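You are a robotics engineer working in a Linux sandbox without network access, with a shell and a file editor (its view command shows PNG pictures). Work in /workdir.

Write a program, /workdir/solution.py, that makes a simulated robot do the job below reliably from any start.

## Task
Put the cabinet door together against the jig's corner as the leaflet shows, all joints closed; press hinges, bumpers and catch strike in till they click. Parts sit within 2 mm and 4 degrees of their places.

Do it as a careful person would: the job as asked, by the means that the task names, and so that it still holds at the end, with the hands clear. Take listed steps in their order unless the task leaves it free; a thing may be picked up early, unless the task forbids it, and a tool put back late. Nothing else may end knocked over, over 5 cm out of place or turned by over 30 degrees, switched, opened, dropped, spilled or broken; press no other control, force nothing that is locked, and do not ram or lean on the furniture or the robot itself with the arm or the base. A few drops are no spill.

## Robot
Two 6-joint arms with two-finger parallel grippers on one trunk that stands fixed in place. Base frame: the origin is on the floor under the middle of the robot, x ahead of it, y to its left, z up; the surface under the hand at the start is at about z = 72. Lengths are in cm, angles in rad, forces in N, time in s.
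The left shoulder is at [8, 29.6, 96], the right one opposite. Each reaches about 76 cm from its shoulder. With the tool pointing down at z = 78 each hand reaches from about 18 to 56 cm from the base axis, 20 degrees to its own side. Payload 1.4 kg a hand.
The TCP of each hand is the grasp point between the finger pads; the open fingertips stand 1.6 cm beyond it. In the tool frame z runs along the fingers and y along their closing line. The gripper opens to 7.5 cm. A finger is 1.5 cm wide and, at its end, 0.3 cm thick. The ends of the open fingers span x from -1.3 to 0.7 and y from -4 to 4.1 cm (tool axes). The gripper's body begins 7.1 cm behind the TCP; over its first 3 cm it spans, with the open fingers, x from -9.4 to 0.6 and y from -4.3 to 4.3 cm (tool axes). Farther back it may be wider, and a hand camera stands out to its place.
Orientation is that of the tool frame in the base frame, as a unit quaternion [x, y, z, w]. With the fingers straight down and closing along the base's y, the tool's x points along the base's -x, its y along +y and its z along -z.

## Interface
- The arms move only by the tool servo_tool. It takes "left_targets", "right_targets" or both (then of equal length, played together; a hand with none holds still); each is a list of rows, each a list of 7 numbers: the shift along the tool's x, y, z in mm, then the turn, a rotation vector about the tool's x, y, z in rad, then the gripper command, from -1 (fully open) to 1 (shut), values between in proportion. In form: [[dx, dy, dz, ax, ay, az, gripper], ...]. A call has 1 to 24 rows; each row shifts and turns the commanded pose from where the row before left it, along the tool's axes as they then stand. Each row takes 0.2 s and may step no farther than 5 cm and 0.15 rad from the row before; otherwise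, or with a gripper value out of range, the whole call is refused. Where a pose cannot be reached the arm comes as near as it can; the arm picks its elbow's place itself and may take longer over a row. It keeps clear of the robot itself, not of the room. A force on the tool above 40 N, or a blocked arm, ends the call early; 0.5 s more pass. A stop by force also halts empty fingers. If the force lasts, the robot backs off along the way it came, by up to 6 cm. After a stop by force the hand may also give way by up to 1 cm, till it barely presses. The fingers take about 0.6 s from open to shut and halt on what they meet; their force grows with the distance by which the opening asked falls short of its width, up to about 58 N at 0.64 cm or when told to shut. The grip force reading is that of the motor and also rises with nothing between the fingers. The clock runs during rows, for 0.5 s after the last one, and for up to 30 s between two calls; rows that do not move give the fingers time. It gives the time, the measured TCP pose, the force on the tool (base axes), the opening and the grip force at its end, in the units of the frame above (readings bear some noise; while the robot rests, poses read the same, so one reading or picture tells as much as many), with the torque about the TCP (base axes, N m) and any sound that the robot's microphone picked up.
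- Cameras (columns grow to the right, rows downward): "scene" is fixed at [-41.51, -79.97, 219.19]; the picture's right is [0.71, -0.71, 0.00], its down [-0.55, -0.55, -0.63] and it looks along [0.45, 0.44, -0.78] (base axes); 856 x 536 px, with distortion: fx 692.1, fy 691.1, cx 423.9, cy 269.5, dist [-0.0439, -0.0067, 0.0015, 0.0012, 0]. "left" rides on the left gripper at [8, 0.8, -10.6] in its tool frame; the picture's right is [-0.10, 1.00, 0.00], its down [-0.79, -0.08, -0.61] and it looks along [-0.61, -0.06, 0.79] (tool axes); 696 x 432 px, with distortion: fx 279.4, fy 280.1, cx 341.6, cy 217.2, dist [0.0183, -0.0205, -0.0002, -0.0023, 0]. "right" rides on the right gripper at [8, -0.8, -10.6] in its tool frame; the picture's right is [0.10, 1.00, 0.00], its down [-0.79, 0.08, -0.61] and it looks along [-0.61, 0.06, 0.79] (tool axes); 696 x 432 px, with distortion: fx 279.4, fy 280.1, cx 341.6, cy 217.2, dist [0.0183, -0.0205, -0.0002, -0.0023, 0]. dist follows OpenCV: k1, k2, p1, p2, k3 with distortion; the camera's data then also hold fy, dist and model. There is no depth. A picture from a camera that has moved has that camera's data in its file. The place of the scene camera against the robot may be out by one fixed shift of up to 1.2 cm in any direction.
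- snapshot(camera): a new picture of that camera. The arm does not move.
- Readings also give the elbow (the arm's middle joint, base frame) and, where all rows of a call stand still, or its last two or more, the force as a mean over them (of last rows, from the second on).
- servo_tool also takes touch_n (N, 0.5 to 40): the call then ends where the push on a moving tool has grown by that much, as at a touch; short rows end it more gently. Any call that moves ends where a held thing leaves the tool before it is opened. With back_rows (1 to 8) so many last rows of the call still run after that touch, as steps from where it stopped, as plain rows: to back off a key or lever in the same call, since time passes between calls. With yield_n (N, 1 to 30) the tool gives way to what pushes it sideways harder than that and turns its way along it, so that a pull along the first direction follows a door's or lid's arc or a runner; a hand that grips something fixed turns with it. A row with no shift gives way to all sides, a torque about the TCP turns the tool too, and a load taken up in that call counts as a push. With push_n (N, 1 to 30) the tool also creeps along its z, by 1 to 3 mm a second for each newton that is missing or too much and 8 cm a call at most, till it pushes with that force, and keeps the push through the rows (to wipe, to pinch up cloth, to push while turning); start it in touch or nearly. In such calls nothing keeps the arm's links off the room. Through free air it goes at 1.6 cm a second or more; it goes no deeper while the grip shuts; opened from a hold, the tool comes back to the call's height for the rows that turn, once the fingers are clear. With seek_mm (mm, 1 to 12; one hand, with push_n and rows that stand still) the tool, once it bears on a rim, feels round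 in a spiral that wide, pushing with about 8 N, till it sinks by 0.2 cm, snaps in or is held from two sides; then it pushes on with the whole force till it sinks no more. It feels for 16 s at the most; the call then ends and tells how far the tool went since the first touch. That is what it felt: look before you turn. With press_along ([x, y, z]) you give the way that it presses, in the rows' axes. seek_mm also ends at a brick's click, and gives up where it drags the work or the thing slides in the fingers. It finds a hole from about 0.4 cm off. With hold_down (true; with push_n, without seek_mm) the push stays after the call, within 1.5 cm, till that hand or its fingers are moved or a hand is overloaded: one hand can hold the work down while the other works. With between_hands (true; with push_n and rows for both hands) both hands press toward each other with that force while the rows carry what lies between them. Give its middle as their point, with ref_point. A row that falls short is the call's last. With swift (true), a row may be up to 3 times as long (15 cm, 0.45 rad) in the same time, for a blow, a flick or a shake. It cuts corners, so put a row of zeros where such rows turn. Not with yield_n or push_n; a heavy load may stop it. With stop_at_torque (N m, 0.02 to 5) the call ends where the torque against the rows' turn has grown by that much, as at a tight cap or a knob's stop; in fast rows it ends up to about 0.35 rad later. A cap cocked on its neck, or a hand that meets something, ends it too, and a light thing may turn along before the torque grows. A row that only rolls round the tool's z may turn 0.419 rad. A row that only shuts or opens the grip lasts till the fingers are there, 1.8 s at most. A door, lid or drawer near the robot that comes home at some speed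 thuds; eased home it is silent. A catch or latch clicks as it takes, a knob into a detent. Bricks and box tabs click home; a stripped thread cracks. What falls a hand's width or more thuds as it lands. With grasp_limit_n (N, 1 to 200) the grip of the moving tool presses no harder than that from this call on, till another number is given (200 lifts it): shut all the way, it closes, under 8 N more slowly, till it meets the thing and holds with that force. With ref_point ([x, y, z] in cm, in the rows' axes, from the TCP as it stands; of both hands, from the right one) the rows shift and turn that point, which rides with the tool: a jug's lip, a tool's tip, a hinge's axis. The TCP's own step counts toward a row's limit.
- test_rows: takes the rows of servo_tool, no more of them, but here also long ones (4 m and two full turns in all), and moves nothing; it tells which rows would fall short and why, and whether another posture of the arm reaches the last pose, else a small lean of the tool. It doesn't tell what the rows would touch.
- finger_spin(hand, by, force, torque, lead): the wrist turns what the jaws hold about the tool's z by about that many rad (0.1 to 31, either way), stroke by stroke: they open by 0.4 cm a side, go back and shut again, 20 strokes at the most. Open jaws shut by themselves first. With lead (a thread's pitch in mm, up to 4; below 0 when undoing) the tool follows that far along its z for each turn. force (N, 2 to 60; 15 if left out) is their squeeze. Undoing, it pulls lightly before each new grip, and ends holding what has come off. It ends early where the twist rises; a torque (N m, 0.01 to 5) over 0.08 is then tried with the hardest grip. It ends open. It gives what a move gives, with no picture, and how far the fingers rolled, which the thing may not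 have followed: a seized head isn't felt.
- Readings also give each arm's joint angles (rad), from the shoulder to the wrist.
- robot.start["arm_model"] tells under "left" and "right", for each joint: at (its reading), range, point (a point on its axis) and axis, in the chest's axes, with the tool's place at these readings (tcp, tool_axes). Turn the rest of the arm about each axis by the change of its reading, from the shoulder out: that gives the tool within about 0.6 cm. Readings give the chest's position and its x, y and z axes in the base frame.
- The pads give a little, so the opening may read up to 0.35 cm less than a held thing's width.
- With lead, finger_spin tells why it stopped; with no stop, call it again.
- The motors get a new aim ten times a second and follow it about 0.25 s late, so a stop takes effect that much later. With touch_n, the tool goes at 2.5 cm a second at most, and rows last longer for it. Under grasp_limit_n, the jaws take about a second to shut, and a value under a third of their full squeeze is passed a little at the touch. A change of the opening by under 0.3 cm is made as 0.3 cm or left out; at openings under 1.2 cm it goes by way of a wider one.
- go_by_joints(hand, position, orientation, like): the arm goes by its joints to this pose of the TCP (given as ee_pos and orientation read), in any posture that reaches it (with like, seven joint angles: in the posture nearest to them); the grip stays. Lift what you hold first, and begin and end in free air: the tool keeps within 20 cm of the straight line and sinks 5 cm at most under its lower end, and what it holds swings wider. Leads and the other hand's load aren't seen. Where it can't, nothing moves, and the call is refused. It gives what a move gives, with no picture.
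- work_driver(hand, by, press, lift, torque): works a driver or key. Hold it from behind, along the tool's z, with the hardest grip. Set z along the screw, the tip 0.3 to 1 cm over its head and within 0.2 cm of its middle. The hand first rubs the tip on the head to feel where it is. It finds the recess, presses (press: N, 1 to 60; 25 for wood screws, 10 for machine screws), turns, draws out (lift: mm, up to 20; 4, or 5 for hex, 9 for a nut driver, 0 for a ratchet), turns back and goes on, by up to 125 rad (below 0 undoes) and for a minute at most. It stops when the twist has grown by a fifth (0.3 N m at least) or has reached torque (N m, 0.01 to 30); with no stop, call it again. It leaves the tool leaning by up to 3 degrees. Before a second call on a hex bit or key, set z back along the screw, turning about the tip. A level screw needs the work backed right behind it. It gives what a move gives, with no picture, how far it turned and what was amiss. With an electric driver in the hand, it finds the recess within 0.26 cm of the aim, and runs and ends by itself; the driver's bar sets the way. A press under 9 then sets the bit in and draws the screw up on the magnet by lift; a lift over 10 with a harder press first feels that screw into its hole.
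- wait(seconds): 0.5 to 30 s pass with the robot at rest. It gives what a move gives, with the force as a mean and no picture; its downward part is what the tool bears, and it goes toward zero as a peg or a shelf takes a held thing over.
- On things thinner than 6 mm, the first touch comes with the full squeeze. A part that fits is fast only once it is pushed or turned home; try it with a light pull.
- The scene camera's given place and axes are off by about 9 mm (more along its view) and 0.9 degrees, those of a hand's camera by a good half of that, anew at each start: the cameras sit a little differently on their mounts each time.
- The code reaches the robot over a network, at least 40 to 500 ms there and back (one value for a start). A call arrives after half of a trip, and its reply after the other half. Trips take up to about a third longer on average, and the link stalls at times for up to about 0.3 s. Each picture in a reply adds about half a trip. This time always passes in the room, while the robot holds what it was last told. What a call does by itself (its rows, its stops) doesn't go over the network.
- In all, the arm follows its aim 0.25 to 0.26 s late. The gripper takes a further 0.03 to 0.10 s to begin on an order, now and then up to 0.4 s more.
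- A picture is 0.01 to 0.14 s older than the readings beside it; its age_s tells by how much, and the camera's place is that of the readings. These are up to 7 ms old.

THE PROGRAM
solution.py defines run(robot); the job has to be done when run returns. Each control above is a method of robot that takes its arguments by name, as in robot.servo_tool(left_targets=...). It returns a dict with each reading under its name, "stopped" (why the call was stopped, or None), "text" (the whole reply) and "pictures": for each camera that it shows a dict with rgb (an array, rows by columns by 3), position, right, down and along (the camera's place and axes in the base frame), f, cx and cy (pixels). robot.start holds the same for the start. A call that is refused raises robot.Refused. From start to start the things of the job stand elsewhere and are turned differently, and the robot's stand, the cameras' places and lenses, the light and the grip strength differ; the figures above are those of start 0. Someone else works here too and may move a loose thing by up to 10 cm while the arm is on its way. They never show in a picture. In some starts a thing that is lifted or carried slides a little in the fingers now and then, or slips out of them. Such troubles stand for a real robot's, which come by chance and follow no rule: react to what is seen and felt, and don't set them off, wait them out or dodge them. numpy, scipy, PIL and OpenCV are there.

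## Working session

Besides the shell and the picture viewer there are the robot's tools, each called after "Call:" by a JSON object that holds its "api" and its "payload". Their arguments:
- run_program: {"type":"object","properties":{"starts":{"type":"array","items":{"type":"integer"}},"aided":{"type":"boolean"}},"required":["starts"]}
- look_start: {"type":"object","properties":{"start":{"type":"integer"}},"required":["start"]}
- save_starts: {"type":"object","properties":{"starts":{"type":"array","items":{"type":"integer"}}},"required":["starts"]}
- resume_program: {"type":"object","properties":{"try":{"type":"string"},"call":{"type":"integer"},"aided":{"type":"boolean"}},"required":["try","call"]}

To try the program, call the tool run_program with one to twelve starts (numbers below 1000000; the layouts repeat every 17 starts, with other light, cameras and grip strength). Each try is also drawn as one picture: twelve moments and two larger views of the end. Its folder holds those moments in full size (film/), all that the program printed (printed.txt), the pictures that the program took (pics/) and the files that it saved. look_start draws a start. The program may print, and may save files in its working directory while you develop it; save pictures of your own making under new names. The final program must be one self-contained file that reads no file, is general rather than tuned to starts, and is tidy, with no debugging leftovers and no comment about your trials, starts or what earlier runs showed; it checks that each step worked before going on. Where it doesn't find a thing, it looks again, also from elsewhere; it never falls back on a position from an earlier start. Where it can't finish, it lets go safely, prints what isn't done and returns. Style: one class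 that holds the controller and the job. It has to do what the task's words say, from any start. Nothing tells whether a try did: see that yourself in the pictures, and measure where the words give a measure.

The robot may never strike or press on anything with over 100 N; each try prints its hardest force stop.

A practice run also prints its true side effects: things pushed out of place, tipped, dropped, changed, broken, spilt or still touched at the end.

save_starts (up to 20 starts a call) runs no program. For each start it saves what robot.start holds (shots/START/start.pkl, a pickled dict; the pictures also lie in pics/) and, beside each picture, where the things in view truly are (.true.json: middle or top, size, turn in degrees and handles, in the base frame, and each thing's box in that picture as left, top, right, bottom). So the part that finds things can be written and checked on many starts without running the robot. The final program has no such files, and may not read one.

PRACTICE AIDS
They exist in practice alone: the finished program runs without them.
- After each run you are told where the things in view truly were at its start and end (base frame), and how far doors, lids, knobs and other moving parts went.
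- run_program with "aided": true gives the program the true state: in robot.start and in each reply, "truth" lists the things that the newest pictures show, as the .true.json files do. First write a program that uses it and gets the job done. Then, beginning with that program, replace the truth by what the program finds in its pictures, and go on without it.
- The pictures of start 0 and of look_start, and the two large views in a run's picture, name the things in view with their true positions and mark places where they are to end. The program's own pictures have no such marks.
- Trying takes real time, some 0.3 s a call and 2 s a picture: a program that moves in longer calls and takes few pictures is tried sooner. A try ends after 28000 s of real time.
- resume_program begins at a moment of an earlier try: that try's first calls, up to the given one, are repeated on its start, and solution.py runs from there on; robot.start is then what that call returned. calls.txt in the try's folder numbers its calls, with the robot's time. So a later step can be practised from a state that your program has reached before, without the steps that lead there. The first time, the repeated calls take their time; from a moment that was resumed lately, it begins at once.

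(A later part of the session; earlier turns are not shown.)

```bash
cd /workdir; ls; ls dev dev/src; wc -l dev/src/*; cat dev/src/00_head* dev/src/10_robot* dev/src/15_parts*
```

```text
dev
pics
runs
shots
solution.py
start0
v
dev:
G.pkl
__pycache__
an1.py
an2.py
ba0.py
ba1.py
build.sh
bund.pkl
c1.py
c2.py
c3.py
cache
cam.py
core0.py
d2.py
data.py
devbot.py
devrun.py
door.py
door_old.py
e.py
e1.pkl
e2.pkl
ed.py
eq.pkl
ev1.py
ev2.py
f1.py
f2.py
f3.py
fin2.py
fin3.py
finger.py
fingers.pkl
fit0.py
g1.py
g2.py
g3.py
g4.py
g5.py
g6.py
g7.py
h0.pkl
h1.py
h2.py
h3.py
h4.py
h5.py
h6.py
h7.py
h8.py
jig0.pkl
k1.py
kin.py
lay.pkl
lay.py
m1.py
m2.py
m3.py
m4.py
m5.py
m6.py
m7.py
m8.py
m9.py
o1.txt
o2.txt
p1.py
p2.py
p3.py
p4.py
proxy.py
q1.py
q2.py
q3.py
r1.py
r2.py
r3.py
src
src_bak1
src_bak2
src_bak3
t1.py
t2.py
t3.py
t4.py
v1.py
view.py
w1.pkl
w1.txt
w2.pkl
w2.txt
wide.py

dev/src:
00_head.py
10_robot.py
15_parts.py
20_pictures.py
25_fit.py
30_find.py
40_plan.py
50_class.py
60_handle.py
99_run.py
   80 dev/src/00_head.py
  154 dev/src/10_robot.py
   92 dev/src/15_parts.py
  244 dev/src/20_pictures.py
  121 dev/src/25_fit.py
  241 dev/src/30_find.py
  165 dev/src/40_plan.py
  180 dev/src/50_class.py
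  499 dev/src/60_handle.py
    4 dev/src/99_run.py
 1780 total
"""Puts the plank door together in its jig and presses its hardware in.

Lengths are in cm. A pose is a 4 x 4 matrix in the base frame; most functions also take stacks of them.
The arms' readings are a few degrees off, so the job begins by calibrating both arms and their cameras
from pictures. Every part is then found in pictures, carried, pushed home and measured again.
"""
import itertools
from types import SimpleNamespace

import cv2
import numpy as np
from scipy import linalg, ndimage, optimize, sparse
from scipy.sparse.csgraph import connected_components
from scipy.spatial import ConvexHull
from scipy.spatial.transform import Rotation

X, Y, Z = np.eye(3)


# ---------------------------------------------------------------- poses

def pose(shift=(0, 0, 0), turn=(0, 0, 0)):
    """The pose with this position and rotation vector."""
    shift, turn = np.broadcast_arrays(np.asarray(shift, float), np.asarray(turn, float))
    frame = np.zeros(shift.shape[:-1] + (4, 4))
    frame[..., :3, :3] = Rotation.from_rotvec(np.array(turn).reshape(-1, 3)).as_matrix().reshape(shift.shape + (3,))
    frame[..., :3, 3] = shift
    frame[..., 3, 3] = 1
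    return frame


def turned(axis, degrees):
    return pose(turn=np.multiply.outer(np.radians(degrees), axis))


def inv(frame):
    back = np.zeros_like(frame)
    back[..., :3, :3] = np.swapaxes(frame[..., :3, :3], -1, -2)
    back[..., :3, 3:] = -back[..., :3, :3] @ frame[..., :3, 3:]
    back[..., 3, 3] = 1
    return back


def apply(frame, points):
    return np.asarray(points) @ np.swapaxes(frame[..., :3, :3], -1, -2) + frame[..., None, :3, 3]


def rotvec(frame):
    return Rotation.from_matrix(frame[..., :3, :3].reshape(-1, 3, 3)).as_rotvec().reshape(frame.shape[:-2] + (3,))


def nudged(frame, twist):
    """The pose shifted and turned about its own origin, both in base axes."""
    moved = pose(turn=twist[..., 3:]) @ frame
    moved[..., :3, 3] = frame[..., :3, 3] + twist[..., :3]
    return moved


def twist_between(start, end):
    return np.concatenate([end[..., :3, 3] - start[..., :3, 3], rotvec(end @ inv(start))], -1)


def carried(start, end):
    """The matrix that turns a twist about one point into the same twist about another."""
    return np.block([[np.eye(3), np.cross(end - start, np.eye(3))], [np.zeros((3, 3)), np.eye(3)]])


def length(vectors):
    return np.linalg.norm(vectors, axis=-1)


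def unit(vectors):
    return vectors / np.maximum(length(vectors), 1e-9)[..., None]


def grid(*axes):
    """All combinations of the given coordinates, one to a row."""
    return np.stack(np.meshgrid(*axes, indexing="ij"), -1).reshape(-1, len(axes)).astype(float)


# ---------------------------------------------------------------- the robot (the right arm mirrors the left)

HANDS = {"left": 1, "right": -1}
LINKS = np.array([[6, 30, 96], [2, 0, 0], [0, 0, 26.4], [24.5, 0, 6], [0, 0, -7.4], [0, 0, 0]])
AXES = np.array([-Z, Y, Y, Y, X, Z])
ZEROS = np.array([0, 0, 1, 1, 1, 0]) * np.pi / 2
LIMITS = np.array([[-2.583, -1.536, 0.3, -1.536, 0.035, -2.059], [3.019, 2.059, 3.054, 1.536, 3.107, 2.059]])
WRIST = np.array([-4.4, 0, -16.63])
LINK_WEIGHTS = 9.8 * np.array([1.5, 1.0, 0.45, 0.4, 0.7])
DOWN = turned(Y, 180)
FULL_OPENING = 7.5
FRICTION = np.array([3, 6, 5.5, 5, 4.5, 4]) / 1000  # how far each joint trails its command
STIFFNESS = np.array([75, 75, 75, 11, 11, 10]) * 100  # N cm for each rad that a joint is off its command
FINGERTIP = np.array([-0.15, 0, 1.5])

# A finger's sections: z, the x of its sloping edge, and its thickness. Its straight edge lies at FINGER_FRONT.
FINGER_FRONT = 0.57
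FINGER = np.array([[1.6, -0.9, 0.27], [0.9, -1.2, 0.38], [-0.4, -2.3, 0.57], [-1.6, -3.4, 0.86], [-2.4, -4.2, 1.15],
                   [-6.0, -8.4, 2.5], [-7.1, -9.4, 2.6]])
# Straight edges of the fingers' outline as the left camera sees it: the finger's side and two points.
FINGER_EDGES = np.array([
    [-1, 0.609, -2.380, -5.216, 0.603, -0.888, -1.665], [-1, 0.575, -0.625, -0.594, 0.578, -0.273, 1.335],
    [-1, -1.188, 0.000, 0.785, -3.973, -0.163, -2.320], [-1, 0.421, -2.475, -6.256, -1.277, -2.474, -6.257],
    [1, 0.568, 0.874, -1.566, 0.570, 2.175, -4.661], [1, 0.547, 0.292, 1.336, 0.554, 0.602, -0.407],
    [1, -1.033, -0.007, 0.949, -3.364, 0.107, -1.641], [1, 0.387, 2.465, -5.747, 0.389, 2.466, -6.721],
    [1, 0.153, 2.531, -6.939, -0.582, 2.537, -6.935], [1, 0.628, -1.481, -6.440, 0.611, -2.730, -6.430]])

# Each joint truly stands off its reading by a constant, by its give under load and by its backlash.
JOINT_ERRORS = np.array([[0] * 6, [0, 5e-4, 7e-4, 8e-3, 11e-3, 9e-3], [24e-4, 5e-4, 5e-4, 10e-4, 15e-4, 5e-4]])
JOINT_ERROR_SPREAD = np.array([[1e-4, 0.007, 0.007, 0.035, 0.035, 0.035], [1e-4] * 3 + [1e-3] * 3, [4e-4] * 6])
MOUNT_SPREAD = np.repeat([0.8, 0.012], 3)
VIEW_SPREAD = np.repeat([0.03, 0.0008], 3)


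def mirrored(hand, frame):
    flip = np.array([1, HANDS[hand], 1, 1])
    return frame * flip * flip[:, None]


def aimed(x, y, z, yaw=0, pitch=0, lean=0):
    """A tool pose: fingers down, then leant to the left, pitched outward and turned about the vertical."""
    return pose([x, y, z]) @ turned(Z, yaw) @ turned(Y, -pitch) @ turned(X, lean) @ DOWN


def drawn_mount(hand):
    """The camera's pose in the tool frame by the robot's data."""
    side = HANDS[hand]
    right, along = np.array([-0.0975 * side, 0.9952, 0]), np.array([-0.6083, -0.0596 * side, 0.7915])
    axes = np.column_stack([right, np.cross(along, right), along])
    return pose([8, 0.8 * side, -10.6], Rotation.from_matrix(axes).as_rotvec())


def forward(hand, joints):
    """The frames of the six joints and of the tool."""
    frame, frames = np.eye(4), []
    for i in range(6):
        frame = frame @ pose(LINKS[i], np.multiply.outer(joints[..., i] - ZEROS[i], AXES[i]))
        frames.append(frame)
    frames.append(frame @ DOWN @ pose(-WRIST))
    return mirrored(hand, np.stack(frames, -3))


def inverse(hand, tool):
    """The joint angles for a tool pose, elbow up. Out of reach, the elbow's angle falls outside its limits."""
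    link = mirrored(hand, tool) @ pose(WRIST) @ DOWN
    x, y, z = np.moveaxis(link[..., :3, 3] - LINKS[0], -1, 0)
    swing = -np.arctan2(y, x)
    wrist = pose(turn=np.multiply.outer(swing, Z)) @ link
    pitch = np.arctan2(wrist[..., 0, 2], wrist[..., 2, 2])
    out = np.hypot(x, y) - LINKS[1, 0] - LINKS[4, 2] * np.sin(pitch)
    up = z - LINKS[4, 2] * np.cos(pitch)
    upper, fore = length(LINKS[2]), length(LINKS[3])
    bend = np.arccos(np.clip((out ** 2 + up ** 2 - upper ** 2 - fore ** 2) / (2 * upper * fore), -1, 1))
    lift = np.arctan2(out, up) - np.arctan2(fore * np.sin(bend), upper + fore * np.cos(bend))
    elbow = bend + np.arctan2(LINKS[3, 2], LINKS[3, 0])
    side = np.pi / 2 - np.arcsin(np.clip(wrist[..., 1, 2], -1, 1))
    roll = np.arctan2(wrist[..., 1, 0], wrist[..., 1, 1])
    return np.stack([swing, lift, elbow, pitch + np.pi - lift - elbow, side, roll], -1)


def slack(joints):
    """How far the joint nearest to a limit is from it."""
    return np.minimum(joints - LIMITS[0], LIMITS[1] - joints).min(-1)


def jacobian(hand, frames, point):
    """For each joint, the twist that it gives to a point riding with the tool."""
    axes = HANDS[hand] * np.einsum("...jik,jk->...ji", frames[..., :6, :3, :3], AXES * [1, HANDS[hand], 1])
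    return np.concatenate([np.cross(axes, point[..., None, :] - frames[..., :6, :3, 3]), axes], -1)


def bearing(arm, frames, force):
    """The joints' torques, in N cm, with which the arm's working point exerts a force."""
    levers = jacobian(arm.hand, frames, apply(frames[..., -1, :, :], [arm.point])[..., 0, :])[..., :3]
    return np.einsum("...ij,...j->...i", levers, force @ base_of(arm)[:3, :3])


def error_terms(arm, joints, force):
    """What JOINT_ERRORS are multiplied by. The arm's drift is the way that each joint last moved."""
    frames = forward(arm.hand, joints)
    origins = frames[..., :3, 3]
    centres = [(origins[..., i, :] + origins[..., i + 1, :]) / 2 for i in range(1, 5)]
    centres.append(apply(frames[..., 6, :, :], [[WRIST[0], 0, -10]])[..., 0, :])
    torque = -(bearing(arm, frames, force) + sum(weight * jacobian(arm.hand, frames, centre)[..., 2] * (np.arange(6) <= i + 1)
                                                 for i, (weight, centre) in enumerate(zip(LINK_WEIGHTS, centres)))) / 100
    return np.stack([np.ones_like(torque), torque, np.clip(torque / 0.05 - arm.drift, -1, 1)], -2)


def finger_points(opening, sections=FINGER, across=(0, 1)):
    """Points on the outer and inner faces of both fingers, in the tool frame."""
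    points = np.array([[FINGER_FRONT + (back - FINGER_FRONT) * part, opening / 2 + layer * thickness * (1 - part / 2), z]
                       for z, back, thickness in sections for part in across for layer in (0, 1)])
    return np.stack([points, points * [1, -1, 1]])


def base_of(arm):
    return pose(arm.state[24:27], arm.state[27:30])


def joints_for(arm, tools):
    """The joint angles that the arm reads with its tool truly at these poses, but for its give."""
    return inverse(arm.hand, inv(base_of(arm)) @ tools) - arm.state[:6]


def off_body(points):
    """How far points in the robot's frame are from its platform, the arms' feet and the mast."""
    x, y, z = np.moveaxis(points, -1, 0)
    above = np.minimum(z - 85, np.minimum(np.hypot(x - 6, np.abs(y) - 30) - 7, np.hypot(x, y) - 9))
    return np.maximum(np.maximum(x - 16.8, np.abs(y) - 44.5), above)


def eased(count):
    parts = np.linspace(0, 1, count + 1)
    return 0.4 * parts + 0.6 * parts ** 2 * (3 - 2 * parts)


def between(arm, start, end, parts):
    """Poses on the straight line between two, turning as the joints would."""
    parts = parts[:, None]
    joints = joints_for(arm, start) * (1 - parts) + joints_for(arm, end) * parts
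    path = base_of(arm) @ forward(arm.hand, joints + arm.state[:6])[:, -1]
    path[:, :3, 3] = start[:3, 3] * (1 - parts) + end[:3, 3] * parts
    return path


def reachable_steps(start, path):
    """The path with its first poses drawn toward the start, so that no step is longer than a row may be."""
    path = path.copy()
    for i, goal in enumerate(path):
        step = twist_between(start, goal)
        start = path[i] = nudged(start, step / max(1, length(step[:3]) / 4.9, length(step[3:]) / 0.148))
    return path


# ---------------------------------------------------------------- the parts
# The jig's frame is the world: its origin is the inner corner on the plate, x runs to the far fence, y to the left one.

BENCH = -0.6
TABLE, WOOD, WHITE, PLATE, METAL, RUBBER = range(6)


def box(x, y, z, bevel=0.0):
    cuts = (1 - np.eye(3)) * bevel if bevel else np.zeros((1, 3))
    return np.concatenate([grid(*([low + cut, high - cut] for (low, high), cut in zip((x, y, z), row))) for row in cuts])


def lathe(profile, x=0.0, y=0.0, sides=16):
    """Points round an upright axis; the profile lists radii and heights."""
    angles = np.arange(sides) * 2 * np.pi / sides
    return np.array([[x + r * np.cos(angle), y - r * np.sin(angle), z] for r, z in profile for angle in angles])


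def rim(corners, closed=True, spacing=0.45, trim=0.25):
    """Points and directions along a polygon's sides. Seen from above, the light face lies to their left."""
    corners, rows = np.asarray(corners, float), []
    for start, end in zip(corners[:None if closed else -1], np.roll(corners, -1, 0)):
        span = length(end - start)
        places = np.linspace(trim, span - trim, int(span / spacing) + 1) if span > 3 * trim else [span / 2]
        rows += [[start + (end - start) * place / span, (end - start) / span] for place in places]
    return np.array(rows)


def top_rim(piece):
    (x0, y0, _), (x1, y1, z) = piece.min(0), piece.max(0)
    return rim([[x0, y0, z], [x1, y0, z], [x1, y1, z], [x0, y1, z]])


def shape(name, colour, pieces, rests=(0,), rims=None, turns=(0,), **more):
    """A kind of thing: convex pieces, the tilts about its y at which it rests, and the turns that leave it the same."""
    points = np.concatenate(pieces)
    rests = np.array([pose(-apply(tilt, points)[:, 2].min() * Z) @ tilt for tilt in turned(Y, rests)])
    faces = [np.unique(ConvexHull(piece).equations.round(5), axis=0) for piece in pieces]
    return SimpleNamespace(name=name, colour=colour, pieces=pieces, faces=faces, points=points, rests=rests, rims=rims,
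                           middle=(points.min(0) + points.max(0)) / 2, turns=turned(Z, turns), **more)


def board(name, colour, size, holes=(), groove=None, tongues=()):
    """A flat part with holes (x, y, radius) in its top. Its marks are spots that look darker than those beside them."""
    half = np.array(size) / 2
    body = box(*np.column_stack([-half, half]))
    rims = [top_rim(body)] + [rim(lathe([(r, half[2])], x, y, 24 if r > 1 else 8)) for x, y, r in holes]
    marks = [[[x, y, half[2]], (r + 0.5) * X, Z] for x, y, r in holes]
    if groove is not None:
        along = np.cross(groove, Z) * half
        marks += [[groove * half + along * part + 0.1 * Z, 0.58 * Z, groove] for part in (-0.7, -0.35, 0, 0.35, 0.7)]
    return shape(name, colour, [body, *tongues], rims=np.concatenate(rims), turns=(0,) if marks else (0, 180), half=half,
                 marks=np.array(marks))


HINGE_STILE = board("hinge stile", WOOD, (5.5, 28, 1.9), groove=-X,
                    holes=[hole for y in (-8, 8) for hole in ((0.5, y, 1.75), (-0.45, y - 2.35, 0.4), (-0.45, y + 2.35, 0.4))])
CATCH_STILE = board("catch stile", WOOD, (5.5, 28, 1.9), groove=X, holes=[(-1, y, 0.41) for y in (-11.5, 0, 11.5)])
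RAIL = board("rail", WOOD, (12, 5, 1.9), groove=-Y, tongues=[box((-6.7, 6.7), (-1.75, 2.5), (-0.3, 0.3))])
PLANK = board("plank", WHITE, (4.4, 19.4, 0.6))
BLOCK = board("block", WOOD, (2.5, 13, 1.5))
HINGE = shape("hinge", METAL, rests=(0, -105), pieces=[
    lathe([(1.53, -1.2), (1.73, -0.95), (1.73, 0)]), lathe([(1.88, 0), (1.88, 0.1)]), box((-1.9, 0.3), (-3.1, 3.1), (0, 0.1)),
    *(lathe([(0.28, -1), (0.39, -0.8), (0.39, 0)], -0.95, y, 8) for y in (-2.35, 2.35)),
    box((0.27, 0.95), (-0.64, 0.64), (0, 2)), box((-0.1, 1.3), (-0.85, 0.85), (1.5, 6.6), 0.12)])
BUMPER = shape("bumper", RUBBER, rests=(-90, 0, 180), turns=np.arange(-90, 90, 15), pieces=[
    lathe([(0.7, 0), (0.7, 0.85), (0.5, 1.1)]), lathe([(0.3, -0.9), (0.4, -0.75), (0.4, 0)])])
STRIKE = shape("catch strike", METAL, rests=(0, -90, 180), turns=np.arange(-90, 90, 15), pieces=[
    lathe([(0.9, 0), (0.9, 0.93), (0.84, 1)]), lathe([(0.32, -0.8), (0.4, -0.68), (0.4, 0)])])
STRIPS = [box((-16.72, -6.3), (y - 0.6, y + 0.6), (0, 0.62)) for y in (-9, -19)]
FENCES = [box((0, 1.5), (-30.5, 1.5), (0, 1.2)), box((-26.5, 0), (0, 1.5), (0, 1.2))]
JIG = shape("jig", PLATE, [box((-26.5, 1.5), (-30.5, 1.5), (BENCH, 0)), *STRIPS, *FENCES], rims=np.concatenate(
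    [*map(top_rim, STRIPS), rim([[-0.5, -30.5, 0], [-26.5, -30.5, 0], [-26.5, -0.5, 0]], False),
     rim([[0.07, -0.5, 0], [0.07, -29.5, 0]], False)]))
LEAN = np.array([0.47, 0, 0.883])
LEAFLET = shape("leaflet", WHITE, [np.concatenate([grid(np.linspace(-21.3, 21.3, 9), np.linspace(0, 30, 7), [-0.3]) @ [Y, LEAN, X],
                                                   grid([5, 10, 15, 19], [-21.3, 21.3], [0, 0.3])])],
                rims=rim([21 * Y + 14 * LEAN, 21 * Y, -21 * Y, -21 * Y + 14 * LEAN], False))
BOARDS = HINGE_STILE, CATCH_STILE, RAIL, RAIL, PLANK, PLANK, PLANK
HARDWARE = HINGE, HINGE, BUMPER, BUMPER, STRIKE
LOOK_ALIKE = {WOOD: [WOOD], WHITE: [WHITE], METAL: [WHITE, METAL, RUBBER], RUBBER: [METAL, RUBBER]}


def thing_at(kind, frame):
    return SimpleNamespace(kind=kind, pose=frame, riders=[])


def shift_to(thing, frame):
    """Gives a thing a new pose; the hardware that sits in it goes along."""
    for rider in thing.riders:
        rider.pose = frame @ inv(thing.pose) @ rider.pose
    thing.pose = frame
```

```bash
cd /workdir; cat dev/src/20_pictures* dev/src/25_fit*
```

```text
# ---------------------------------------------------------------- pictures

BENCH_TONE = np.float32([55, 100, 128])
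# By material: how its tones step at its outline, from outside to inside.
TINTS = {WOOD: [2, 0, 0], WHITE: [1, 0.5, 0], PLATE: [2, 0, 0], METAL: [0, 1, 0], RUBBER: [-0.3, 1, 0]}


def pixels(view, local):
    """Where points given in the camera's frame appear in its picture."""
    depth = np.maximum(local[..., 2], 0.5)
    x, y = local[..., 0] / depth, local[..., 1] / depth
    k1, k2, p1, p2 = view.distortion[:4].tolist()
    r = np.minimum(x * x + y * y, 3.2)
    gain = 1 + r * (k1 + r * k2)
    (fx, _, cx), (_, fy, cy) = view.lens[:2].tolist()
    return np.stack([fx * (x * gain + 2 * p1 * x * y + p2 * (r + 2 * x * x)) + cx,
                     fy * (y * gain + p1 * (r + 2 * y * y) + 2 * p2 * x * y) + cy], -1).astype(np.float32)


def sample(image, spots, mode=cv2.INTER_LINEAR):
    """The image's values at these pixel positions; zero outside it."""
    flat = spots.reshape(-1, 2).astype(np.float32)
    padded = np.concatenate([flat, np.zeros((1024 - len(flat) % 1024, 2), np.float32)]).reshape(-1, 1024, 2)
    values = cv2.remap(image, padded, None, mode).reshape(-1, *image.shape[2:])[:len(flat)]
    return values.reshape(spots.shape[:-1] + image.shape[2:])


def project(view, points):
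    """Pixels of base-frame points, and which of them the picture shows clear of the gripper."""
    back = inv(view.pose).astype(points.dtype)
    local = points @ back[:3, :3].T + back[:3, 3]
    spots = pixels(view, local)
    return spots, (local[..., 2] > 1) & (sample(view.clear, spots, cv2.INTER_NEAREST) > 0)


def rays(view, spots):
    """Directions of these pixels in the camera's frame, at unit depth."""
    flat = cv2.undistortPointsIter(np.asarray(spots, float).reshape(-1, 1, 2), view.lens, view.distortion, None, None,
                                   (cv2.TERM_CRITERIA_COUNT, 20, 0)).reshape(-1, 2)
    return np.column_stack([flat, np.ones(len(flat))])


def paint(image, view, pieces, value, margin=0):
    """Fills in the outlines of convex pieces given in the camera's frame."""
    for piece in pieces:
        outline = cv2.convexHull(np.round(pixels(view, piece) * 8).astype(np.int32))
        cv2.fillConvexPoly(image, outline, value, shift=3)
        if margin:
            cv2.polylines(image, [outline], True, value, 2 * margin, shift=3)
    return image


def clear_of_gripper(view, mount):
    """The mask of pixels that show neither the camera's own gripper nor the lens's rim."""
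    rows, columns = view.rgb.shape[:2]
    mask = np.zeros((rows, columns), np.uint8)
    cv2.circle(mask, (columns // 2, rows // 2), int(1.3 * view.lens[0, 0]), 1, -1)
    mask[:2], mask[-2:], mask[:, :2], mask[:, -2:] = 0, 0, 0, 0
    pieces = [side for i in range(len(FINGER) - 1) for side in finger_points(view.opening, FINGER[i:i + 2])]
    pieces.append(grid([-9.4, 0.8], [-4.6, 4.6], [-9, -6.3]))
    return paint(mask, view, [apply(inv(mount), piece) for piece in pieces], 0, margin=3)


def log_tones(rgb):
    """Brightness, blueness and greenness, as logarithms: a shadow changes the first one alone."""
    logs = np.log(rgb.astype(np.float32) + 6)
    return logs @ np.array([[1 / 3, -1, -0.5], [1 / 3, 0, 1], [1 / 3, 1, -0.5]], np.float32)


def bench_tone(views, points):
    """The log_tones of the bench top, the brownest thing among these points, as one camera sees it."""
    sights = [(view, *project(view, points)) for view in views]
    tones = log_tones(np.concatenate([sample(cv2.blur(view.rgb, (3, 3)), spots[seen]) for view, spots, seen in sights]))
    brown = np.abs(tones[:, 1] - np.percentile(tones[:, 1], 12)) < 0.06
    return np.median(tones[brown], 0)


def toned(rgb, bench):
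    """The picture in brightness, blueness and greenness, scaled so that the bench top reads BENCH_TONE."""
    tones = log_tones(cv2.GaussianBlur(rgb.astype(np.float32), (0, 0), 0.6)) - bench
    tones[..., 0] = np.exp(tones[..., 0]) - 1
    return np.clip(BENCH_TONE + 0.5 + tones * np.float32([BENCH_TONE[0], 100, 100]), 0, 255).astype(np.uint8)


def likeness(tones, colour):
    """From 0 to 1, how much these tones look like that material."""
    light, blue, green = np.moveaxis(tones.astype(np.float32) - BENCH_TONE, -1, 0)

    def above(values, low, high):
        return np.clip((values - low) / (high - low), 0, 1)

    if colour == TABLE:
        return above(blue, 30, 15) * above(green, -11, -6)
    if colour == WOOD:
        return above(light + blue, -10, 90) * above(blue, 48, 36)
    if colour == WHITE:
        return above(light, 5, 50) * above(blue, 30, 45)
    if colour == PLATE:
        return above(green, -4, -10) * above(light, 10, -15)
    if colour == METAL:
        return above(blue - 22 * above(light, 5, -25), 25, 45)
    return above(blue, 45, 70) * above(light, 10, -10)


def plane(low, high, step, z):
    """A level grid of points, x along the rows and y along the columns."""
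    xs, ys = np.arange(low[0], high[0], step), np.arange(low[1], high[1], step)
    return grid(xs, ys, [z]).astype(np.float32).reshape(len(xs), len(ys), 3)


# ---------------------------------------------------------------- calibration

def outline_distance(rgb):
    """Signed distance in pixels to the outline of the dark gripper before a light wall, at threefold size."""
    grey = cv2.resize(rgb.mean(2, dtype=np.float32), None, fx=3, fy=3, interpolation=cv2.INTER_CUBIC)
    split = cv2.threshold(rgb.mean(2).astype(np.uint8), 0, 1, cv2.THRESH_OTSU)[0]
    low, high = (cv2.blur(spread(grey, np.ones((25, 25))), (9, 9)) for spread in (cv2.erode, cv2.dilate))
    dark = grey < np.where((low < split) & (high > split) & (high - low > 70), (low + high) / 2, split)
    outlines = cv2.findContours(dark.astype(np.uint8), cv2.RETR_EXTERNAL, cv2.CHAIN_APPROX_NONE)[0]
    inside = cv2.drawContours(np.zeros(dark.shape, np.uint8), [max(outlines, key=cv2.contourArea)], -1, 1, -1)
    distance = cv2.distanceTransform(1 - inside, cv2.DIST_L2, 5) - cv2.distanceTransform(inside, cv2.DIST_L2, 5)
    return cv2.GaussianBlur(distance + inside - np.float32(0.5), (0, 0), 1.2) / 3


def mount_from_fingers(hand, views):
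    """The twist from the drawn to the true camera mount by the fingers' outline, and the misfit in pixels."""
    maps = [outline_distance(view.rgb) for view in views]
    along = np.linspace(0, 1, 7)[:, None, None]
    edges = FINGER_EDGES[:, 1:4] * (1 - along) + FINGER_EDGES[:, 4:] * along

    def misfit(scaled):
        back, parts = inv(nudged(drawn_mount(hand), scaled * MOUNT_SPREAD)), []
        for view, distance in zip(views, maps):
            points = (edges + FINGER_EDGES[:, :1] * view.opening / 2 * Y).reshape(-1, 3) * [1, HANDS[hand], 1]
            spots = pixels(view, apply(back, points)) * 3 + 1
            parts.append(ndimage.map_coordinates(distance, spots.T[::-1], order=1, mode="nearest"))
        return np.concatenate(parts + [0.3 * scaled])

    def slopes(scaled):
        return optimize.approx_fprime(scaled, misfit, 0.01)

    fit = optimize.least_squares(misfit, np.zeros(6), slopes, loss="soft_l1", f_scale=0.5)
    return fit.x * MOUNT_SPREAD, np.percentile(np.abs(fit.fun), 80)


def matched_features(views, level):
    """Features of the bench in all views: the view and the ray of each, and the pairs that look alike."""
    sift = cv2.SIFT_create(contrastThreshold=0.015, edgeThreshold=6, enable_precise_upscale=True)
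    found = []
    for view in views:
        y = view.pose[1, 3]
        points = plane([14, y - 33], [76, y + 33], 0.12, level)
        spots, seen = project(view, points)
        flat = sample(cv2.cvtColor(view.rgb, cv2.COLOR_RGB2GRAY), spots, cv2.INTER_CUBIC)
        keys = sift.detect(flat, cv2.erode(seen.astype(np.uint8), np.ones((11, 11))))
        keys = [cv2.KeyPoint(*key.pt, key.size, 0, key.response, key.octave)
                for key in {key.pt: key for key in keys if key.size < 12}.values()]
        looks = sift.compute(flat, keys)[1]
        at = np.array([key.pt for key in keys])
        places = points[0, 0] + np.column_stack([at[:, ::-1] * 0.12, np.zeros(len(at))])
        found.append((places, rays(view, project(view, places)[0]), np.sqrt(looks / looks.sum(1, keepdims=True))))
    first = np.cumsum([0] + [len(places) for places, _, _ in found])
    pairs = []
    for (i, a), (j, b) in itertools.combinations(enumerate(found), 2):
        alike = (a[2] @ b[2].T) * (length(a[0][:, None] - b[0]) < 8)
        rows, best = np.arange(len(alike)), alike.argmax(1)
        second, top = np.partition(alike, -2)[:, -2:].T
        good = (alike.argmax(0)[best] == rows) & (top > 0.9) & (1 - top < 0.55 * (1 - second))
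        if good.sum() >= 8:
            pairs.append(np.column_stack([first[i] + rows[good], first[j] + best[good]]))
    owners = np.repeat(np.arange(len(views)), np.diff(first))
    return owners, np.concatenate([ray for _, ray, _ in found]), np.concatenate(pairs)


def true_frames(hand, state, joints, terms):
    """The frames of forward by a calibration state: the joints' errors, the camera mount's, then the robot's pose."""
    return pose(state[24:27], state[27:30]) @ forward(hand, joints + (terms * state[:18].reshape(3, 6)).sum(-2))


def modelled_cameras(views, state):
    """Camera poses and their derivatives by the state, which goes on with a small twist for each view."""
    hand, terms = views[0].hand, np.array([view.terms for view in views])
    frames = true_frames(hand, state, np.array([view.joints for view in views]), terms)
    cameras = frames[:, -1] @ nudged(drawn_mount(hand), state[18:24])
    by_joints = np.tile(jacobian(hand, frames, cameras[:, :3, 3]).transpose(0, 2, 1), 3) * terms.reshape(-1, 1, 18)
    by_base = [carried(state[24:27], camera[:3, 3]) for camera in cameras]
    slopes = np.concatenate([by_joints, np.kron(np.eye(2), frames[:, -1, :3, :3]), by_base], 2).reshape(-1, 30)
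    return nudged(cameras, state[30:].reshape(-1, 6)), np.hstack([slopes, np.eye(len(slopes))])


def adjust_bundle(views, state, prior, spread, sightings, level, level_spread, scales):
    """Fits the state and the landmarks to sightings (view, landmark, ray).

    Returns them, the state's information matrix and each sighting's misfit in pixels.
    """
    owners, marks, directions = sightings
    count, rows, focal = marks.max() + 1, np.arange(len(marks) + 1), views[0].lens[0, 0]
    cameras = modelled_cameras(views, state)[0][owners]
    sight = np.einsum("nij,nj->ni", cameras[:, :3, :3], directions)
    hits = cameras[:, :3, 3] + sight * ((level - cameras[:, 2, 3]) / sight[:, 2])[:, None]
    points = np.column_stack([np.bincount(marks, column) / np.bincount(marks) for column in hits.T])
    for scale in scales:
        cameras, slopes = modelled_cameras(views, state)
        turn, reach = cameras[owners, :3, :3], points[marks] - cameras[owners, :3, 3]
        local = np.einsum("nji,nj->ni", turn, reach)
        image = local[:, :2] / local[:, 2:]
        error = (directions[:, :2] - image) * focal
        weight = 2 / scale / np.sqrt(1 + (length(error) / scale) ** 2)
        by_point = (np.eye(3)[:2] - image[:, :, None] * Z) @ turn.transpose(0, 2, 1)
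        by_point *= (weight * focal / local[:, 2])[:, None, None]
        by_camera = np.concatenate([-by_point, np.cross(by_point, reach[:, None])], 2)
        blocks = np.tile(np.diag([0.01, 0.01, level_spread ** -2]), (count, 1, 1))
        np.add.at(blocks, marks, by_point.transpose(0, 2, 1) @ by_point)
        undo = sparse.bsr_matrix((np.linalg.inv(blocks), np.arange(count), np.arange(count + 1)))
        by_point = sparse.bsr_matrix((by_point, marks, rows))
        by_camera = sparse.bsr_matrix((by_camera, owners, rows), (2 * len(marks), 6 * len(views)))
        pull, mixed = (error * weight[:, None]).ravel(), by_camera.T @ by_point
        point_pull = by_point.T @ pull + np.outer(level - points[:, 2], Z).ravel() / level_spread ** 2
        normal = slopes.T @ (by_camera.T @ by_camera - mixed @ undo @ mixed.T).toarray() @ slopes
        drive = slopes.T @ (by_camera.T @ pull - mixed @ (undo @ point_pull))
        normal += np.diag(spread ** -2)
        step = np.linalg.solve(normal, drive + (prior - state) / spread ** 2)
        state = state + step
        points += (undo @ (point_pull - mixed.T @ (slopes @ step))).reshape(-1, 3)
    return state, points, normal, length(error)


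def calibration(views, mount, level):
    """The state of modelled_cameras that explains how the bench looks in one arm's views, and its information matrix."""
    prior = np.r_[JOINT_ERRORS.ravel(), mount, np.zeros(6 + 6 * len(views))]
    spread = np.r_[JOINT_ERROR_SPREAD.ravel(), np.repeat([0.015, 0.0007, 1e-5, 1e-6], 3), np.tile(VIEW_SPREAD, len(views))]
    owners, directions, pairs = matched_features(views, level)
    ends = pairs.ravel()
    sightings = owners[ends], np.arange(len(ends)) // 2, directions[ends]
    state, points, _, misfit = adjust_bundle(views, prior, prior, spread, sightings, level, 1.0, np.geomspace(60, 3, 9))
    pairs = pairs[(misfit.reshape(-1, 2).max(1) < 2.5) & (np.abs(points[:, 2] - level) < 3)]
    tracks = connected_components(sparse.coo_matrix((np.ones(len(pairs)), pairs.T), (len(owners),) * 2), False)[1]
    sizes, seen_from = np.bincount(tracks), np.bincount(np.unique(np.column_stack([tracks, owners]), axis=0)[:, 0])
    keep = ((sizes >= 3) & (sizes == seen_from))[tracks]
    sightings = owners[keep], np.unique(tracks[keep], return_inverse=True)[1], directions[keep]
    scales = np.r_[np.geomspace(4, 0.6, 6), [0.6] * 5]
    state, _, information, _ = adjust_bundle(views, state, prior, spread, sightings, level, 100.0, scales)
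    information[24:30] = information[:, 24:30] = 0
    return state, information
# ---------------------------------------------------------------- fitting a part's edges to pictures

def silhouette(view, pieces, local):
    """Points and directions, in the part's frame, along the outline of its convex pieces at this pose."""
    flats = [pixels(view, apply(local, piece)) for piece in pieces]
    hulls = [cv2.convexHull(flat, clockwise=True, returnPoints=False)[:, 0] for flat in flats]
    rows = []
    for i, (piece, flat, hull) in enumerate(zip(pieces, flats, hulls)):
        ring = np.append(hull, hull[0])
        travelled = np.r_[0, np.cumsum(length(np.diff(flat[ring], axis=0)))]
        marks = np.arange(1, travelled[-1], max(3, travelled[-1] / 60))
        side = np.searchsorted(travelled, marks) - 1
        direction = np.diff(piece[ring], axis=0)[side]
        points = piece[ring[side]] + direction * ((marks - travelled[side]) / np.diff(travelled)[side])[:, None]
        spots, outside = pixels(view, apply(local, points)), np.ones(len(points), bool)
        for j, other in enumerate(hulls):
            if j != i:
                corners = flats[j][other]
                inward = unit(np.roll(corners, -1, 0) - corners)[:, ::-1] * [1, -1]
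                outside &= ((spots[:, None] - corners) * inward).sum(2).min(1) < -1
        rows.append(np.stack([points, unit(direction)], 1)[outside])
    return np.concatenate(rows)


def edge_matches(view, kind, frame, reach):
    """Looks across each visible edge of the model, this many cm either way, for steps in the picture's tones.

    Returns the edges' points, pixels and outward normals, and for each its steps' offsets and strengths.
    """
    local = inv(view.pose) @ frame
    edges = silhouette(view, kind.pieces, local) if kind.rims is None else kind.rims
    edges = edges[project(view, apply(frame, edges[:, 0]))[1]]
    spots = pixels(view, apply(local, edges[:, 0]))
    along = unit(pixels(view, apply(local, edges[:, 0] + 0.05 * edges[:, 1])) - spots)
    normals = along[:, ::-1] * [-1, 1]
    span = np.clip(reach * view.lens[0, 0] / length(local[:3, 3]), 3, 24)
    offsets = np.arange(-round(span) - 1, round(span) + 1.1, 0.5)
    lines = spots[:, None] + normals[:, None] * offsets[:, None]
    profile = np.mean([sample(view.tones, lines + along[:, None] * k) for k in (-1.2, 0, 1.2)], 0, np.float32)
    steps = (profile[:, :-3] - profile[:, 3:]) / 1.5
    # The lens blurs in linear light, so an edge lies nearer to its bright side than the steepest step does.
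    light = profile[:, :-3, 0] + profile[:, 3:, 0]
    steps[..., 0] *= 1.1 * light / (ndimage.maximum_filter1d(light, 11) + 1)
    slope = np.maximum(steps @ TINTS[kind.colour], 0.4 * length(steps))
    before, peak, after = slope[:, :-2], slope[:, 1:-1], slope[:, 2:]
    strength = peak ** 3 / (peak ** 3 + 8 ** 3) * (peak >= before) * (peak > after)
    strength *= sample(view.clear, lines[:, 2:-3], cv2.INTER_NEAREST)
    if kind.rims is not None:
        strength[:, 1:] *= np.cumprod(1 - 0.6 * strength, 1)[:, :-1]
    found = offsets[2:-3] + 0.25 + 0.25 * np.clip((after - before) / (2 * peak - before - after + 1e-6), -1, 1)
    return edges[:, 0], spots, normals, found, strength


def edge_equations(view, frame, matches, blur):
    """Normal equations for the twist that takes the frame's edges to their matches, and which are there already."""
    points, spots, normals, found, strength = matches
    points = apply(frame, points)
    local = apply(inv(view.pose), points)
    scale = view.lens[0, 0] / length(local)[:, None]
    gaps = found - ((pixels(view, local) - spots) * normals).sum(1, keepdims=True)
    likely = strength * np.exp(-0.5 * (gaps / np.maximum(blur * scale, 0.8)) ** 2)
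    weight = likely.sum(1) / (likely.sum(1) + 0.1) / (1 + (0.06 * scale[:, 0]) ** 2)
    error = (likely * gaps).sum(1) / (likely.sum(1) + 1e-9)
    across = np.column_stack([normals, -(normals * local[:, :2]).sum(1) / local[:, 2]]) @ view.pose[:3, :3].T
    rows = np.column_stack([across, np.cross(points - frame[:3, 3], across)]) * view.lens[0, 0] / local[:, 2:]
    hits = np.minimum(2 * (strength * (np.abs(gaps) < np.maximum(1.2, 0.07 * scale))).sum(1), 1)
    return rows.T * weight @ rows, rows.T @ (weight * error), hits


def stages(reach):
    """How far edges are looked for, and how widely their matches are then weighed, from coarse to fine."""
    return (reach, np.array([0.6, 0.4, 0.25]) * reach), (reach / 2, np.array([0.15, 0.08, 0.05]) * reach), (0.15, [0.02] * 2)


def fit_edges(kind, guess, views, freedom, reach=0.6):
    """The pose near the guess at which the model's edges lie on the pictures', and the share of them that do.

    The rows of freedom are the twists by which the guess may be off.
    """
    state = np.zeros(len(freedom))
    for span, blurs in stages(reach):
        matches = [edge_matches(view, kind, nudged(guess, state @ freedom), span) for view in views]
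        for blur in blurs:
            frame = nudged(guess, state @ freedom)
            normal, drive, hits = zip(*(edge_equations(view, frame, *pair, blur) for view, *pair in zip(views, matches)))
            normal = freedom @ sum(normal) @ freedom.T + np.eye(len(state))
            state = state + np.linalg.solve(normal, freedom @ sum(drive) - state)
    return nudged(guess, state @ freedom), np.concatenate([*hits, np.zeros(5)]).mean()


def best_fit(kind, guesses, views, freedom, reach):
    return max((fit_edges(kind, guess, views, freedom, reach) for guess in guesses), key=lambda fit: fit[1])


def loose(shift, height, tilt, yaw):
    """How far a pose may be off: level shift and height in cm, tilt and yaw in degrees."""
    return np.diag([shift, shift, height, *np.radians([tilt, tilt, yaw])])


def registration(views, prior, information, things):
    """The calibration state that also puts the edges of things (kind, pose, freedom) where the views show them."""
    ends = np.cumsum([len(prior)] + [len(freedom) for _, _, freedom in things])
    information = linalg.block_diag(information, np.eye(ends[-1] - ends[0]))
    state = prior = np.r_[prior, np.zeros(ends[-1] - ends[0])]
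    columns = np.eye(len(state))
    for span, blurs in stages(0.5):
        matches = {}
        for blur in blurs:
            cameras, slopes = modelled_cameras(views, state[:ends[0]])
            normal, drive = information.copy(), information @ (prior - state)
            for (i, view), (j, (kind, guess, freedom)) in itertools.product(enumerate(views), enumerate(things)):
                own = freedom.T @ columns[ends[j]:ends[j + 1]]
                view.pose, frame = cameras[i], nudged(guess, own @ state)
                if (i, j) not in matches:
                    matches[i, j] = edge_matches(view, kind, frame, span)
                square, pull, _ = edge_equations(view, frame, matches[i, j], blur)
                rows = own - carried(view.pose[:3, 3], frame[:3, 3]) @ slopes[6 * i:6 * i + 6] @ columns[:ends[0]]
                normal += rows.T @ square @ rows
                drive += rows.T @ pull
            state = state + np.linalg.solve(normal, drive)
    return state[:ends[0]]
```

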